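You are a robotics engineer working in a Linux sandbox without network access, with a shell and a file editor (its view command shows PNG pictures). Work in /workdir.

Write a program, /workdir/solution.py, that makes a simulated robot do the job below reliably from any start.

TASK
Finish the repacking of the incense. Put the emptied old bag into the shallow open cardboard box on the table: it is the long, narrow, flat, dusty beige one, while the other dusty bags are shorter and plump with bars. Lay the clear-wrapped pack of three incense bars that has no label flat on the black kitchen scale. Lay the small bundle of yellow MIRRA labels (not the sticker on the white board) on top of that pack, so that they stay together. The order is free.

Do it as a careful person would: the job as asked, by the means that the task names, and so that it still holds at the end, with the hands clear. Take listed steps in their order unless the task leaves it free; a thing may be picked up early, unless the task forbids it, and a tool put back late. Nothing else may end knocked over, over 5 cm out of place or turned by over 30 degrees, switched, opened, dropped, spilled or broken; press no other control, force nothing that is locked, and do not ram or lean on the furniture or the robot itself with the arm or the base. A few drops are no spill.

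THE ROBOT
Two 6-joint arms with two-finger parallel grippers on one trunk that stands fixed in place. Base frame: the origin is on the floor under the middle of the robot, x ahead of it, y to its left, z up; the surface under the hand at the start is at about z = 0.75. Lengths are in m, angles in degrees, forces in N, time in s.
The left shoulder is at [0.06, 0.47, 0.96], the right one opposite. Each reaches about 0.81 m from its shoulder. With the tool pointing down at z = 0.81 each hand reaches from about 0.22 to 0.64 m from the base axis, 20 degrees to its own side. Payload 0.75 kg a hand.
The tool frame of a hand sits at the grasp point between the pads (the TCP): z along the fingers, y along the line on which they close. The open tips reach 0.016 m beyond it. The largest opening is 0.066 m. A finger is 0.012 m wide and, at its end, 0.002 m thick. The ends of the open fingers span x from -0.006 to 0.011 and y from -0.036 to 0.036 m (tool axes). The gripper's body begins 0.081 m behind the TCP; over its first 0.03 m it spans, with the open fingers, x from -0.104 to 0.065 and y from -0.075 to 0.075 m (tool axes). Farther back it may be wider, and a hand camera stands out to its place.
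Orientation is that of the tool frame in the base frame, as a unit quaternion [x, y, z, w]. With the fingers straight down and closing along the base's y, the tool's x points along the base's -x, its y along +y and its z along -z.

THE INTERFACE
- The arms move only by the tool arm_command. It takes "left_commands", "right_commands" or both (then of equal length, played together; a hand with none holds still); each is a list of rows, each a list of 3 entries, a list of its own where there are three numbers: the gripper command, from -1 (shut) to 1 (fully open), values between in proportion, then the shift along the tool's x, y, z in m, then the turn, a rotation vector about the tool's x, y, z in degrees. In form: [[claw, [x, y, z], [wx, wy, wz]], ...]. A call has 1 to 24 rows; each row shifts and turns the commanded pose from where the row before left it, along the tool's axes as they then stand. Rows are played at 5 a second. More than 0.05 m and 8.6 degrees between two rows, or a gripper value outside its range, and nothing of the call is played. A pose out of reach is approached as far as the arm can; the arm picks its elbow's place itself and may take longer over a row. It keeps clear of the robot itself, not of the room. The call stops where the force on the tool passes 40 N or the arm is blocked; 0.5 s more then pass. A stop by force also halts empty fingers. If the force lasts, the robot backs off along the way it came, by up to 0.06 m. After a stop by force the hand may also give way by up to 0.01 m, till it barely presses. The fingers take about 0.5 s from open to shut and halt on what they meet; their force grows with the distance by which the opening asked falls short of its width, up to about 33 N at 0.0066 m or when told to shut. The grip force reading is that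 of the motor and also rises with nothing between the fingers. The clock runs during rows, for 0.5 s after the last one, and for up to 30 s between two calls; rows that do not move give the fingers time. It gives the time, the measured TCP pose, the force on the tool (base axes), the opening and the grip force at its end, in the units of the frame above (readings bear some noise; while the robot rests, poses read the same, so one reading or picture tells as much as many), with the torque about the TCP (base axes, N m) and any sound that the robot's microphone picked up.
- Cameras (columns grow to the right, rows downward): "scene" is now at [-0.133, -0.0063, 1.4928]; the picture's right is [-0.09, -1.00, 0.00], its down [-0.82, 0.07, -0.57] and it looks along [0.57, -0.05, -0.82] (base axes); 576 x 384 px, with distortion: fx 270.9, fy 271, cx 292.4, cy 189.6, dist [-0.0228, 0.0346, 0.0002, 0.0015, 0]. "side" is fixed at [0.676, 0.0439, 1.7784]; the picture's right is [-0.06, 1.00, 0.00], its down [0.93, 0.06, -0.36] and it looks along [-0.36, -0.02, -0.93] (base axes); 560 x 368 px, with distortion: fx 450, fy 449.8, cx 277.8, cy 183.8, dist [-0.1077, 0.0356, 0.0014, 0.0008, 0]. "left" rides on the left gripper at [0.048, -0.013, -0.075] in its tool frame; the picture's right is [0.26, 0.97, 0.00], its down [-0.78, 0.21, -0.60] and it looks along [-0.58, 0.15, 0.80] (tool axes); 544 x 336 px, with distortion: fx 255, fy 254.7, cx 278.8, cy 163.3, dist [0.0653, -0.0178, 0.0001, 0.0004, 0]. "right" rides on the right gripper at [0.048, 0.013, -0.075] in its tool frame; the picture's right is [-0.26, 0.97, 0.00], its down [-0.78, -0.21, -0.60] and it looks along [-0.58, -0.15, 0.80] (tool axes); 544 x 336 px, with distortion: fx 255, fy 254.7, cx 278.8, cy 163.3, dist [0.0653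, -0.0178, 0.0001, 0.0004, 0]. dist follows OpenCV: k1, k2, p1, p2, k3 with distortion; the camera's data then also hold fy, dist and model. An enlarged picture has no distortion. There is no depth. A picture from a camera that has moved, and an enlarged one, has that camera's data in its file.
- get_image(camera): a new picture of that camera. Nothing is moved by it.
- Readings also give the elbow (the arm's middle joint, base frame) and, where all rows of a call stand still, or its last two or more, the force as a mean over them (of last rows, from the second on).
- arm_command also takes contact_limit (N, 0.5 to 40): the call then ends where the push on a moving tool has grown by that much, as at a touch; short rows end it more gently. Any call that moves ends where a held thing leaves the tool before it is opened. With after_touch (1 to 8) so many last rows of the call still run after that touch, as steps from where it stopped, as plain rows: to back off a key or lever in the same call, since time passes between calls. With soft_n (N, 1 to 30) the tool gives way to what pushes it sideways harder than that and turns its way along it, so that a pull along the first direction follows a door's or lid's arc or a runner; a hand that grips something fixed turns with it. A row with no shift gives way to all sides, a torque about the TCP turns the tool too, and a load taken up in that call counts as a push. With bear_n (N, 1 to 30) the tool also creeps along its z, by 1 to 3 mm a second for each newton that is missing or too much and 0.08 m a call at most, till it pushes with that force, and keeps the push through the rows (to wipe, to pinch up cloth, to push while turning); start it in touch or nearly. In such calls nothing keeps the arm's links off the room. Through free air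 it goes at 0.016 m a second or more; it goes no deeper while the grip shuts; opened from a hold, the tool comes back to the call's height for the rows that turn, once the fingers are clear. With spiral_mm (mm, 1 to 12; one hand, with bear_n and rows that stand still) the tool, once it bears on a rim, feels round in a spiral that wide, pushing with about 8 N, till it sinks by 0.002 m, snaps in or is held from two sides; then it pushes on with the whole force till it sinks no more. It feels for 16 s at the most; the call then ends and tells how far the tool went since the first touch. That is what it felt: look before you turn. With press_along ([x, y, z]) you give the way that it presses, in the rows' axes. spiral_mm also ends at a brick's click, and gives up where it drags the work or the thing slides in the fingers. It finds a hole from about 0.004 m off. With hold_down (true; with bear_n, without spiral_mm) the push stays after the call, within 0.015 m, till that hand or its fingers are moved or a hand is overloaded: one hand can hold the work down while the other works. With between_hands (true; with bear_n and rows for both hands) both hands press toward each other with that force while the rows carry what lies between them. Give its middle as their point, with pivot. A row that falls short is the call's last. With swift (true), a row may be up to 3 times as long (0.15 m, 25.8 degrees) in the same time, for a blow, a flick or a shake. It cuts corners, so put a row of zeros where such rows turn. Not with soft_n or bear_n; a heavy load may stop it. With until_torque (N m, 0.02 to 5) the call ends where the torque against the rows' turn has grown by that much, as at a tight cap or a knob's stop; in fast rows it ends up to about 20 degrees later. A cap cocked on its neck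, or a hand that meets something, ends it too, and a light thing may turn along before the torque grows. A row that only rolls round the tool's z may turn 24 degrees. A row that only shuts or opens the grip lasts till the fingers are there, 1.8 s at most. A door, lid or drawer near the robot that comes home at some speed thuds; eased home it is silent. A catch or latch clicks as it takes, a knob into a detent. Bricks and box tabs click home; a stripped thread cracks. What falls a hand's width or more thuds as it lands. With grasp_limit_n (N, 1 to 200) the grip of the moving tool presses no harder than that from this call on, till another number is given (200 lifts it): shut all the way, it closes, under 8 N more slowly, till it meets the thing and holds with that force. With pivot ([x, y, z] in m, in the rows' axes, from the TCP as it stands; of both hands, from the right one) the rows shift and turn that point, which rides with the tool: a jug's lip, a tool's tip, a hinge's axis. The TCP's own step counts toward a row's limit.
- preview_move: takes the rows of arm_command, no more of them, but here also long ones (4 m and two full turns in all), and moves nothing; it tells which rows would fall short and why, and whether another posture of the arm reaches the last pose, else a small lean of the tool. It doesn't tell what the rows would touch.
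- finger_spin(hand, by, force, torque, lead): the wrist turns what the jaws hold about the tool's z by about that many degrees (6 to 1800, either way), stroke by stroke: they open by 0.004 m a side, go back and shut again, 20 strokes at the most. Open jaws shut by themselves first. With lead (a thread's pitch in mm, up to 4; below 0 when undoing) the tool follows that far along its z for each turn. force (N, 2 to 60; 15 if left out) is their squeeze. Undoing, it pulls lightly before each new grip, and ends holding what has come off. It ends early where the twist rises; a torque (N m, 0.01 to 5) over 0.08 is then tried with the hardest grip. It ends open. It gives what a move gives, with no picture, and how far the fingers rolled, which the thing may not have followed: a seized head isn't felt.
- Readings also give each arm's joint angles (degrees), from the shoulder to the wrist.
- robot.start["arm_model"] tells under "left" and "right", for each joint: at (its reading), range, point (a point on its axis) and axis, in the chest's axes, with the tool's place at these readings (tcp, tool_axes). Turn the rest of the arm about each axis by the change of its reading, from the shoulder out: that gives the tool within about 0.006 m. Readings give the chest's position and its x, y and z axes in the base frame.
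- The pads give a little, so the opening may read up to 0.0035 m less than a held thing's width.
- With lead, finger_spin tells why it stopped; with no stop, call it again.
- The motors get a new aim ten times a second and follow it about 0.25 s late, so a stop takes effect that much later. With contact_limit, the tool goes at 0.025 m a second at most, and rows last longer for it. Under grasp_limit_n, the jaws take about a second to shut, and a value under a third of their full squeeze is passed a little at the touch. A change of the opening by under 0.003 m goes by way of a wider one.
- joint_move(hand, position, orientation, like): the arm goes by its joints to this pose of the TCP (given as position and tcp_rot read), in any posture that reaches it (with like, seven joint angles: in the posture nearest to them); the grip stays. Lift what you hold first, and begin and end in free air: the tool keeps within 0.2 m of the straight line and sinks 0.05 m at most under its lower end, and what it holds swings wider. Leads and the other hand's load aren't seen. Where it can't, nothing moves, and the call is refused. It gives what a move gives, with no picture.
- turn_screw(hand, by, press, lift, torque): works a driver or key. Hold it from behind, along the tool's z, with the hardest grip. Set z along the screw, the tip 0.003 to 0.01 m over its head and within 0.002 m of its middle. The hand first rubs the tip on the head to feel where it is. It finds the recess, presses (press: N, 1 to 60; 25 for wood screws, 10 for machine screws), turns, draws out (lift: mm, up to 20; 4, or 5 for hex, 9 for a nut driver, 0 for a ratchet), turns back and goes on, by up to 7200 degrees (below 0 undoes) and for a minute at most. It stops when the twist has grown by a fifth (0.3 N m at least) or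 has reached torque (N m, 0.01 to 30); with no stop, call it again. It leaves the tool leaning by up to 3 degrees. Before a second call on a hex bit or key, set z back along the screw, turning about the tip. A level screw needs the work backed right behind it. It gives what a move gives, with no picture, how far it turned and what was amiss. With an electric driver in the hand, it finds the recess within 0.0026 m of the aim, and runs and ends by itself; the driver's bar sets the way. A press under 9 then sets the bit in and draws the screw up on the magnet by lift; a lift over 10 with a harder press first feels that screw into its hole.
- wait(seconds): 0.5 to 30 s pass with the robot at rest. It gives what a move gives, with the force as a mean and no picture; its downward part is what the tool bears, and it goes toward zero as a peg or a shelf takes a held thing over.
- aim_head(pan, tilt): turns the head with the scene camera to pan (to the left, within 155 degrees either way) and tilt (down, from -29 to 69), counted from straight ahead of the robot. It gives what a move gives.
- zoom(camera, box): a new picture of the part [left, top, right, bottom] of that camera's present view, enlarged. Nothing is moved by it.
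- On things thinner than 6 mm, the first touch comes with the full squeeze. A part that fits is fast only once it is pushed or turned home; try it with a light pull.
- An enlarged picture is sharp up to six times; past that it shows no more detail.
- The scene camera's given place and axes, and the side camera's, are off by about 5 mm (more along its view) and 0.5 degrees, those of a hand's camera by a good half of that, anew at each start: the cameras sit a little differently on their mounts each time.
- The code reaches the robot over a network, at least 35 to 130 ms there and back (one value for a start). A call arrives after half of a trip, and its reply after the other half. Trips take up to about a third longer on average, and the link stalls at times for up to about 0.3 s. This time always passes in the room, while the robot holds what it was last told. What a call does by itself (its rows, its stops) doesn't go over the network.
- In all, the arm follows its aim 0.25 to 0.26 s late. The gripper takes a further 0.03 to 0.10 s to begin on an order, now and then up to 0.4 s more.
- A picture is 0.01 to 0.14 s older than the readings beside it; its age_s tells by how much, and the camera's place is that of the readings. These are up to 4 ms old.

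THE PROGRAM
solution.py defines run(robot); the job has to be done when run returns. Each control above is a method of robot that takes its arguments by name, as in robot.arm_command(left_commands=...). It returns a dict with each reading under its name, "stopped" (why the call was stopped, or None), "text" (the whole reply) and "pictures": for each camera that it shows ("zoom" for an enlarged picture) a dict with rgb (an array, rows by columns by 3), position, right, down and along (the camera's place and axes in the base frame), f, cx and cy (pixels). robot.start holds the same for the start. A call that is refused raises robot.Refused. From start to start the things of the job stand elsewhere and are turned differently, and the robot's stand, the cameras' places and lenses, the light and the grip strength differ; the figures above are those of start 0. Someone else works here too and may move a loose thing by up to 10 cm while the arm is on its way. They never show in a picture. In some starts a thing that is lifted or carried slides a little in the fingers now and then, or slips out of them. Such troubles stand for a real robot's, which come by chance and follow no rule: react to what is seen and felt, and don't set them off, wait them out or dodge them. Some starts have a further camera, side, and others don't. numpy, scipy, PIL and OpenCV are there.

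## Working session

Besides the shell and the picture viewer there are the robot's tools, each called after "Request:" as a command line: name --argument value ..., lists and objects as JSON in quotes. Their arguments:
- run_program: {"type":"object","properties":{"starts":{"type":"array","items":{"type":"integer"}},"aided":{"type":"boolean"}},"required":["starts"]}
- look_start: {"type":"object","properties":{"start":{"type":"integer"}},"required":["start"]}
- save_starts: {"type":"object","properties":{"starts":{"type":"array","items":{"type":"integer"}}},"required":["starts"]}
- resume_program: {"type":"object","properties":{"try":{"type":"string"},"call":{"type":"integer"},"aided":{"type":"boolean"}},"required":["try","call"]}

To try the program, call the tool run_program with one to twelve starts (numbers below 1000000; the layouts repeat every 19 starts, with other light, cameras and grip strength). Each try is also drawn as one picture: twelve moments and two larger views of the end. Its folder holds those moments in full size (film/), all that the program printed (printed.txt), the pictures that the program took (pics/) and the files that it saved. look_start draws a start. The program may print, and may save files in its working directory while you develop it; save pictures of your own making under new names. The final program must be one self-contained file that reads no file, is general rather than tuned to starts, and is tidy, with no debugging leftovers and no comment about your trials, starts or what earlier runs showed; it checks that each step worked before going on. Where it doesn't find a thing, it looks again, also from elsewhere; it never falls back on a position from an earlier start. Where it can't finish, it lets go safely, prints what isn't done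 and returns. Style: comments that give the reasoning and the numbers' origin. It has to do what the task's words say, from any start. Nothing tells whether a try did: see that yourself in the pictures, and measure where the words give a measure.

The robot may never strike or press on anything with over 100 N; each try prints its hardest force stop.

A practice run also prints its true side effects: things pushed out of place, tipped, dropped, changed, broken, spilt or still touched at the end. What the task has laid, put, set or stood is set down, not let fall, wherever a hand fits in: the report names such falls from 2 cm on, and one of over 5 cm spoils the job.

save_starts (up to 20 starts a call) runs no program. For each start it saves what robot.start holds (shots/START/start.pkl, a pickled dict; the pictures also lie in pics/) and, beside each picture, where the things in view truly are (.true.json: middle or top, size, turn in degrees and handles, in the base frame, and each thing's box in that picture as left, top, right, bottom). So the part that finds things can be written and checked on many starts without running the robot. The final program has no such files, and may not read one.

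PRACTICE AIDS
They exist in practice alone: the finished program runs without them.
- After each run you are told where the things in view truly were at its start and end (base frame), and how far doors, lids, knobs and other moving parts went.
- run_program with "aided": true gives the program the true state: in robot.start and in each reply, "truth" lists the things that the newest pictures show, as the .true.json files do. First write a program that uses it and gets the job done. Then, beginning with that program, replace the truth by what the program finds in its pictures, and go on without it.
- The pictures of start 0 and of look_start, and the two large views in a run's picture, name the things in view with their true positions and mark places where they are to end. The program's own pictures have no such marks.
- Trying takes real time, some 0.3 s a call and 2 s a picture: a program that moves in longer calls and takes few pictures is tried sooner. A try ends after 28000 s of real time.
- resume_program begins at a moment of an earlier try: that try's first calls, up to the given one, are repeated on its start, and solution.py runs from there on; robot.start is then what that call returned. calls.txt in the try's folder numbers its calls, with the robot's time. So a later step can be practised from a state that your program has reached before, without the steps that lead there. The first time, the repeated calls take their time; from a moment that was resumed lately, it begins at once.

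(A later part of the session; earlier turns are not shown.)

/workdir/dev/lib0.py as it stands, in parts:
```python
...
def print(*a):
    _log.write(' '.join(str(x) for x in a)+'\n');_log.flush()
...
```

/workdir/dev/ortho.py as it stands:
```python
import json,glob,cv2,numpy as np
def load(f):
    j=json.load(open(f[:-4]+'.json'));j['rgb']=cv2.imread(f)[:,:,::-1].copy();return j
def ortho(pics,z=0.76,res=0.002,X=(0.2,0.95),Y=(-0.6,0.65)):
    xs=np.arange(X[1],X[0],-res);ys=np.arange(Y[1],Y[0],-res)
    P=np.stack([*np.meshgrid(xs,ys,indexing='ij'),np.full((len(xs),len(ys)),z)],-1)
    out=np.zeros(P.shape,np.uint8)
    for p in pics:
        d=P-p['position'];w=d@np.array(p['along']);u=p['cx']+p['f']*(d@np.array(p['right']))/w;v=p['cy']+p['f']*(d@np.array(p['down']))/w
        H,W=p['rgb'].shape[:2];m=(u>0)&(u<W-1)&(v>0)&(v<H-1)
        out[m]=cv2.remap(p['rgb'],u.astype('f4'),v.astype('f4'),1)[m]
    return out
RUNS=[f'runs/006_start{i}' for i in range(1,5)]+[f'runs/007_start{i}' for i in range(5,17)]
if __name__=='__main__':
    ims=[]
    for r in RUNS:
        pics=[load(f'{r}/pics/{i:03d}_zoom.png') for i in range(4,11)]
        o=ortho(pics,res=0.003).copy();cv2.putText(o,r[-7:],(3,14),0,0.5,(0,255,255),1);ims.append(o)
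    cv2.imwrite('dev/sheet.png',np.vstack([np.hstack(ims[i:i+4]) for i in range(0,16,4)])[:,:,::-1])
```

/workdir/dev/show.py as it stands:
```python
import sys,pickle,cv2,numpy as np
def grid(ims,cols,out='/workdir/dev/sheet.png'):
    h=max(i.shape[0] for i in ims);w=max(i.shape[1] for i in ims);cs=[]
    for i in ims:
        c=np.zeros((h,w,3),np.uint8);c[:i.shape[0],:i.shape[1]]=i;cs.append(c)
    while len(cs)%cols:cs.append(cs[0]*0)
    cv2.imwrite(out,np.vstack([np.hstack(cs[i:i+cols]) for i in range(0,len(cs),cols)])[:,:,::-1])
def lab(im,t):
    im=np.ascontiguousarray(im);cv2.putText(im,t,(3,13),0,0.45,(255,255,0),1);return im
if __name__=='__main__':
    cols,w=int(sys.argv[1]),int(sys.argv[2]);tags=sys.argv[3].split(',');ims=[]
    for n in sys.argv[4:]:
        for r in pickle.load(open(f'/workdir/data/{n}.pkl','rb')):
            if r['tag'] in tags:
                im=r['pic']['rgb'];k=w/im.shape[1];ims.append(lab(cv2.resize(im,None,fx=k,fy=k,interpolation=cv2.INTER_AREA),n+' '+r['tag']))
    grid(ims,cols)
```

View /workdir/dev/s1.png

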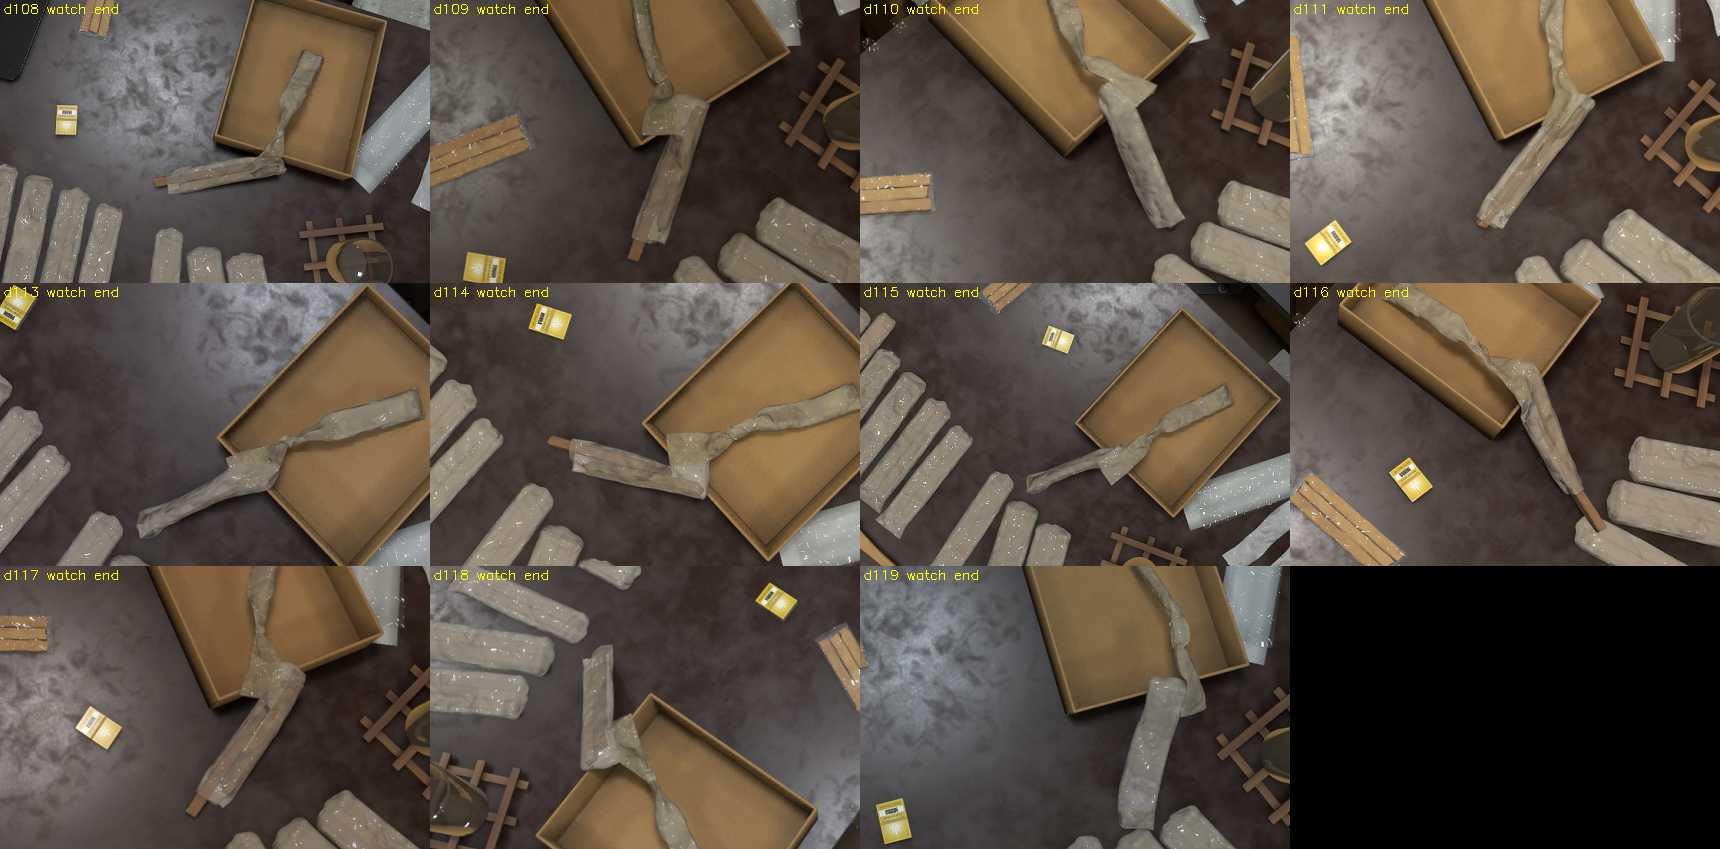

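View /workdir/dev/sheet.png

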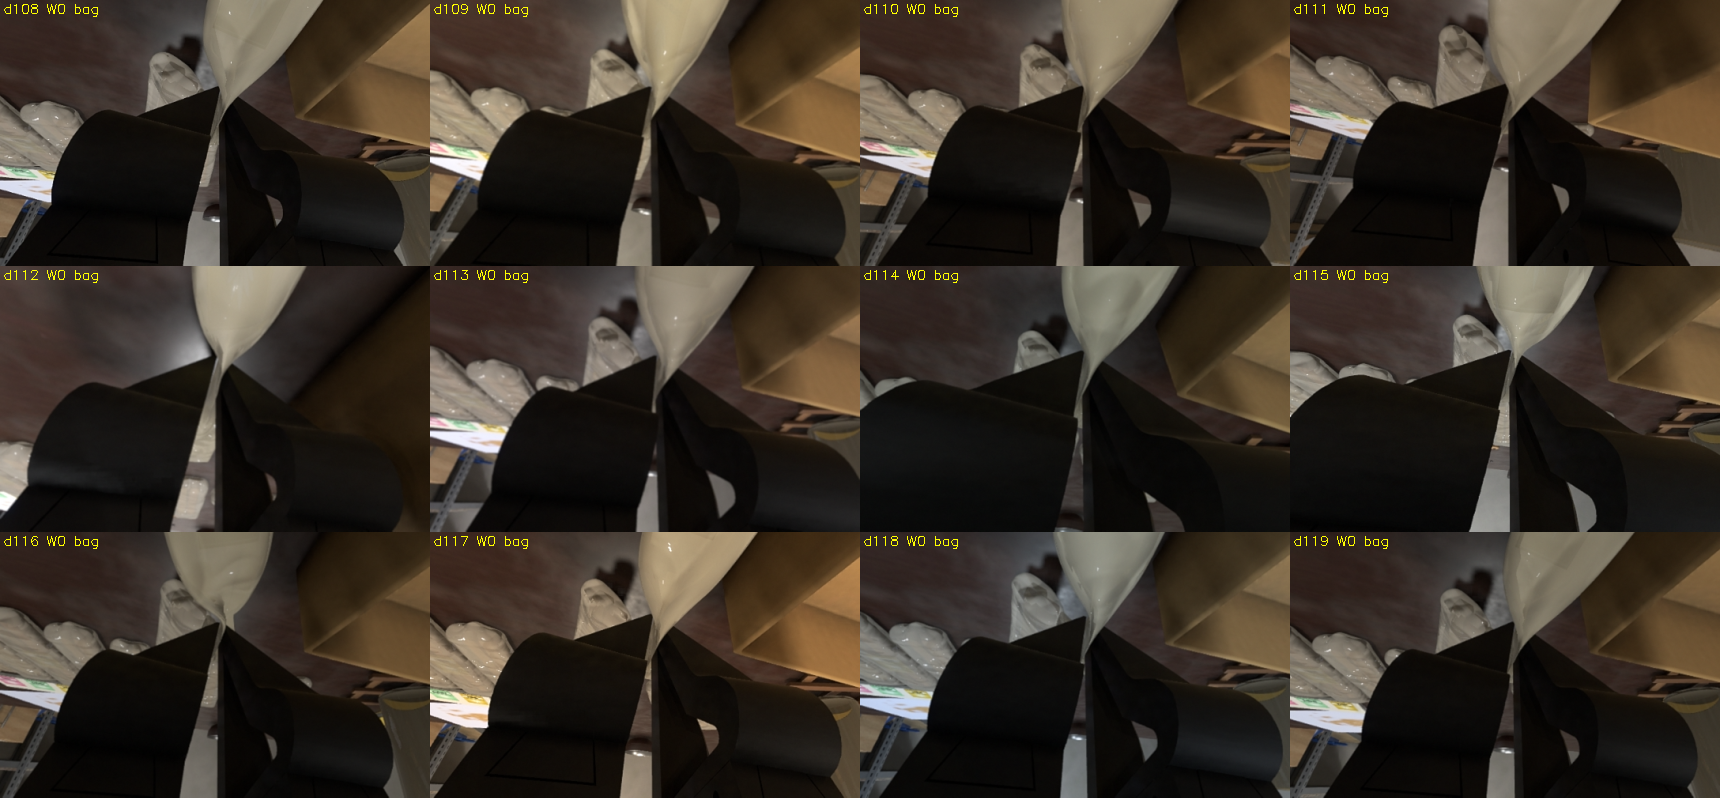

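```bash
cd /workdir; for n in 108 109 110 111 113 114 115 116 117 118 119; do grep -E "end empty" data/d$n.log | cut -c1-170; done; python - <<'E'
import sys,pickle,cv2;sys.path.insert(0,'dev')
from show import *
ims=[]
for n in (108,109,110,111,113,114,115,116,117,118,119):
    r=[r for r in pickle.load(open(f'data/d{n}.pkl','rb')) if r['tag']=='final'][0]
    p=r['pic'];d=np.array([*r['all']['open order box']['centre'][:2],0.8])+[0.04,-0.03,0]-p['position'];z=d@p['along']
    u=int(p['cx']+p['f']*d@p['right']/z);v=int(p['cy']+p['f']*d@p['down']/z)
    M=np.array([[1.35,0,215-1.35*u],[0,1.35,170-1.35*v]]);ims.append(lab(cv2.warpAffine(p['rgb'],M,(430,340)),str(n)))
grid(ims,4)
E
```

```text
     end empty dusty bag [0.47, 0.219, 0.814] [[0.582, 0.195, 0.801], [0.357, 0.261, 0.763], [0.353, 0.219, 0.756], [0.578, 0.176, 0.812]] 0.848
     end empty dusty bag [0.454, 0.203, 0.789] [[0.562, 0.165, 0.827], [0.337, 0.273, 0.757], [0.325, 0.251, 0.792], [0.539, 0.126, 0.819]] 0.832
     end empty dusty bag [0.487, 0.282, 0.809] [[0.603, 0.273, 0.843], [0.394, 0.366, 0.759], [0.368, 0.332, 0.758], [0.601, 0.238, 0.838]] 0.848
     end empty dusty bag [0.502, 0.242, 0.819] [[0.613, 0.197, 0.815], [0.393, 0.326, 0.787], [0.387, 0.295, 0.758], [0.6, 0.167, 0.845]] 0.855
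     end empty dusty bag [0.444, 0.207, 0.809] [[0.558, 0.183, 0.838], [0.339, 0.286, 0.758], [0.319, 0.248, 0.757], [0.543, 0.144, 0.855]] 0.855
     end empty dusty bag [0.439, 0.272, 0.798] [[0.556, 0.236, 0.825], [0.329, 0.346, 0.781], [0.316, 0.313, 0.758], [0.53, 0.198, 0.83]] 0.834
     end empty dusty bag [0.451, 0.232, 0.818] [[0.573, 0.225, 0.861], [0.342, 0.295, 0.758], [0.325, 0.255, 0.757], [0.565, 0.187, 0.849]] 0.862
     end empty dusty bag [0.436, 0.183, 0.816] [[0.55, 0.18, 0.835], [0.317, 0.222, 0.757], [0.313, 0.18, 0.756], [0.547, 0.141, 0.861]] 0.862
     end empty dusty bag [0.447, 0.228, 0.813] [[0.565, 0.192, 0.814], [0.346, 0.321, 0.782], [0.332, 0.288, 0.758], [0.546, 0.151, 0.824]] 0.841
     end empty dusty bag [0.441, 0.225, 0.804] [[0.559, 0.191, 0.827], [0.334, 0.301, 0.76], [0.316, 0.262, 0.757], [0.539, 0.156, 0.845]] 0.847
     end empty dusty bag [0.468, 0.258, 0.824] [[0.583, 0.243, 0.816], [0.58, 0.281, 0.805], [0.342, 0.246, 0.794], [0.333, 0.234, 0.795]] 0.856
```

View /workdir/dev/sheet.png

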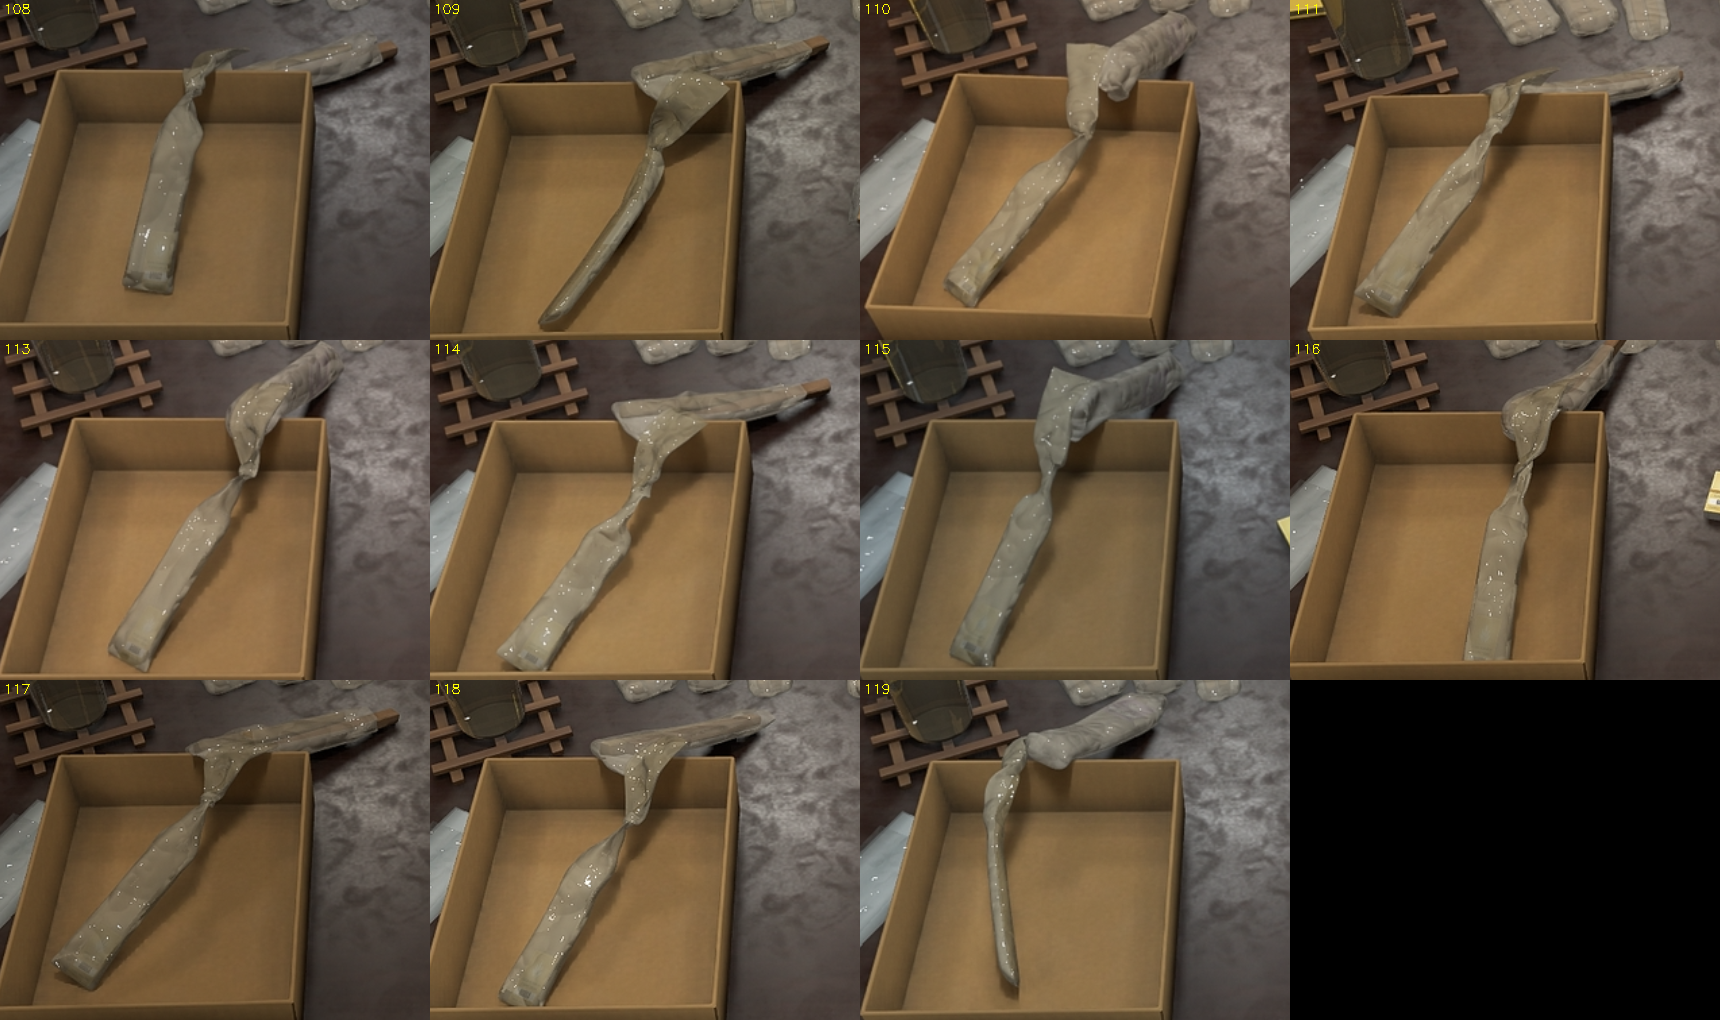

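```bash
cd /workdir; cat > dev/mos.py <<'E'
import sys,pickle,cv2,numpy as np
sys.path.insert(0,'/workdir/dev')
from show import grid,lab
from ortho import ortho
def recs(n,tag): return [r for r in pickle.load(open(f'/workdir/data/{n}.pkl','rb')) if r['tag']==tag]
if __name__=='__main__':
    tag=sys.argv[1];ims=[lab(ortho([r['pic'] for r in recs(n,tag)],res=0.002,X=(0.2,0.85),Y=(-0.6,0.55)),n) for n in sys.argv[2:]]
    grid(ims,3)
E
python dev/mos.py survey a100 a101 a102 a103 a104 a105 a106 a107 a108 a109 a110 a111
```

```text
(no output)
```

View /workdir/dev/sheet.png

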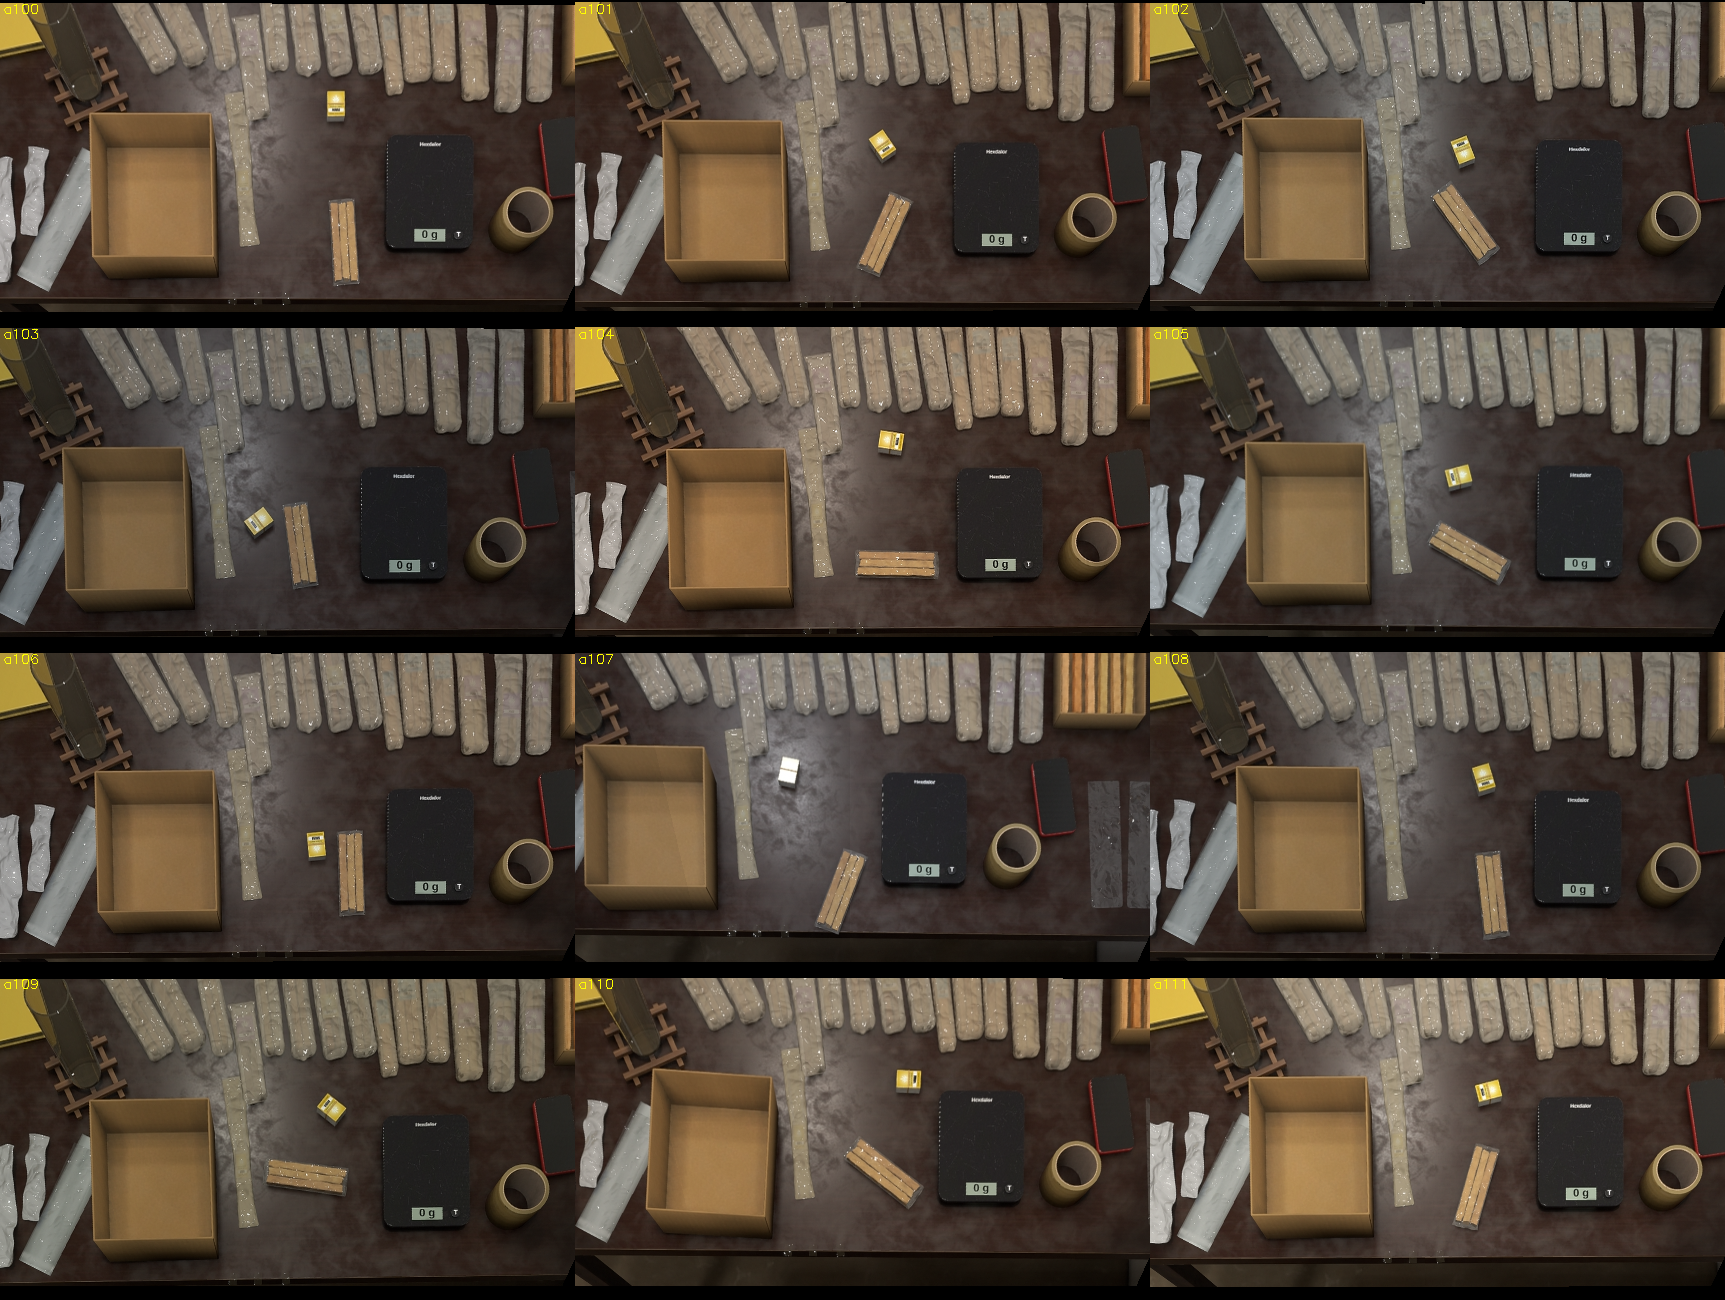

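```bash
cd /workdir; python - <<'E'
import pickle
r=[r for r in pickle.load(open('data/a100.pkl','rb')) if r['tag']=='sight pack'][0]
print({k:(v if k!='rgb' else v.shape) for k,v in r['pic'].items()})
r=[r for r in pickle.load(open('data/a100.pkl','rb')) if r['tag']=='survey'][0]
print({k:(v if k!='rgb' else v.shape) for k,v in r['pic'].items()})
import glob,numpy as np
for f in sorted(glob.glob('shots/1??/start.pkl')):
    s=pickle.load(open(f,'rb'));from scipy.spatial.transform import Rotation as R
    o=[]
    for h in('left','right'):
        p=s['pictures'][h];A=R.from_quat(s[h+'_tcp_rot']).as_matrix()
        o+=[(A.T@(np.array(p['position'])-s[h+'_position'])).round(3),(A.T@p['along']).round(2),round(p['f'])]
    p=s['pictures']['scene'];print(f[6:9],*o,np.round(p['position'],2),round(p['f']),p['rgb'].shape[:2],s['pictures']['left']['rgb'].shape[:2])
E
python dev/show.py 6 300 "sight pack,sight labels" a100 a101 a102 a103 a104 a105 a106 a107 a108 a109 a110 a111
```

```text
{'position': array([ 0.3153, -0.1248,  0.9335]), 'right': array([0.1849, 0.9827, 0.0094]), 'down': array([ 0.7835, -0.1531,  0.6023]), 'along': array([ 0.5933, -0.104 , -0.7983]), 'f': 255.0, 'cx': 278.8, 'cy': 163.3, 'fy': 254.7, 'dist': array([ 0.0653, -0.0178,  0.0001,  0.0004,  0.    ]), 'model': 'radial', 'age_s': 0.045, 'rgb': (336, 544, 3)}
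{'position': array([-0.1278, -0.    ,  1.4993]), 'right': array([-5.e-04, -1.e+00,  0.e+00]), 'down': array([-7.670e-01,  4.000e-04, -6.417e-01]), 'along': array([ 6.417e-01, -3.000e-04, -7.670e-01]), 'f': 793.8, 'cx': 579.9, 'cy': 180.7, 'age_s': 0.036, 'rgb': (384, 576, 3)}
100 [ 0.048 -0.012 -0.074] [-0.58  0.15  0.8 ] 255 [ 0.048  0.012 -0.074] [-0.58 -0.15  0.8 ] 255 [-0.14  0.    1.49] 277 (384, 576) (336, 544)
101 [ 0.048 -0.012 -0.075] [-0.58  0.15  0.8 ] 255 [ 0.048  0.013 -0.075] [-0.58 -0.15  0.8 ] 255 [-0.13  0.    1.5 ] 253 (384, 576) (336, 544)
102 [ 0.049 -0.013 -0.075] [-0.58  0.15  0.8 ] 255 [ 0.048  0.013 -0.075] [-0.58 -0.15  0.8 ] 255 [-0.14 -0.    1.49] 223 (384, 576) (336, 544)
103 [ 0.049 -0.012 -0.075] [-0.58  0.15  0.8 ] 255 [ 0.048  0.013 -0.074] [-0.58 -0.15  0.8 ] 255 [-0.13 -0.    1.49] 266 (384, 576) (336, 544)
104 [ 0.047 -0.013 -0.075] [-0.58  0.15  0.8 ] 255 [ 0.048  0.012 -0.075] [-0.58 -0.15  0.8 ] 255 [-0.13 -0.01  1.5 ] 244 (384, 576) (336, 544)
105 [ 0.047 -0.012 -0.074] [-0.58  0.15  0.8 ] 255 [ 0.048  0.012 -0.074] [-0.58 -0.15  0.8 ] 255 [-0.13 -0.    1.5 ] 276 (384, 576) (336, 544)
106 [ 0.047 -0.013 -0.075] [-0.58  0.15  0.8 ] 255 [ 0.048  0.013 -0.074] [-0.58 -0.15  0.8 ] 255 [-0.13 -0.    1.49] 290 (384, 576) (336, 544)
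107 [ 0.048 -0.013 -0.075] [-0.58  0.15  0.8 ] 255 [ 0.048  0.013 -0.075] [-0.58 -0.15  0.8 ] 255 [-0.12 -0.    1.51] 255 (384, 576) (336, 544)
108 [ 0.049 -0.012 -0.075] [-0.58  0.15  0.8 ] 255 [ 0.048  0.013 -0.075] [-0.58 -0.15  0.8 ] 255 [-0.14  0.01  1.49] 231 (384, 576) (336, 544)
109 [ 0.048 -0.013 -0.075] [-0.58  0.15  0.8 ] 255 [ 0.049  0.013 -0.075] [-0.58 -0.16  0.8 ] 255 [-0.14 -0.    1.49] 284 (384, 576) (336, 544)
110 [ 0.048 -0.013 -0.075] [-0.58  0.15  0.8 ] 255 [ 0.049  0.013 -0.075] [-0.58 -0.15  0.8 ] 255 [-0.13  0.02  1.51] 237 (384, 576) (336, 544)
111 [ 0.049 -0.013 -0.075] [-0.58  0.15  0.8 ] 255 [ 0.048  0.013 -0.075] [-0.58 -0.15  0.8 ] 255 [-0.13  0.01  1.49] 255 (384, 576) (336, 544)
112 [ 0.047 -0.013 -0.075] [-0.58  0.15  0.8 ] 255 [ 0.049  0.013 -0.075] [-0.58 -0.15  0.8 ] 255 [-0.12 -0.02  1.51] 293 (384, 576) (336, 544)
113 [ 0.049 -0.013 -0.075] [-0.58  0.15  0.8 ] 255 [ 0.048  0.013 -0.075] [-0.58 -0.15  0.8 ] 255 [-0.13 -0.01  1.5 ] 296 (384, 576) (336, 544)
114 [ 0.049 -0.014 -0.075] [-0.58  0.15  0.8 ] 255 [ 0.048  0.013 -0.075] [-0.58 -0.15  0.8 ] 255 [-0.13 -0.    1.49] 250 (384, 576) (336, 544)
115 [ 0.048 -0.012 -0.075] [-0.58  0.15  0.8 ] 255 [ 0.048  0.013 -0.074] [-0.58 -0.15  0.8 ] 255 [-0.13  0.02  1.5 ] 287 (384, 576) (336, 544)
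116 [ 0.049 -0.012 -0.074] [-0.58  0.15  0.8 ] 255 [ 0.047  0.013 -0.074] [-0.58 -0.15  0.8 ] 255 [-0.14 -0.01  1.48] 277 (384, 576) (336, 544)
117 [ 0.048 -0.012 -0.075] [-0.57  0.15  0.8 ] 255 [ 0.048  0.012 -0.074] [-0.58 -0.15  0.8 ] 255 [-0.13 -0.    1.5 ] 231 (384, 576) (336, 544)
118 [ 0.049 -0.014 -0.075] [-0.58  0.15  0.8 ] 255 [ 0.048  0.013 -0.074] [-0.58 -0.15  0.8 ] 255 [-0.14 -0.    1.48] 242 (384, 576) (336, 544)
119 [ 0.049 -0.012 -0.075] [-0.58  0.15  0.8 ] 255 [ 0.048  0.013 -0.075] [-0.58 -0.15  0.8 ] 255 [-0.14 -0.01  1.49] 236 (384, 576) (336, 544)
```

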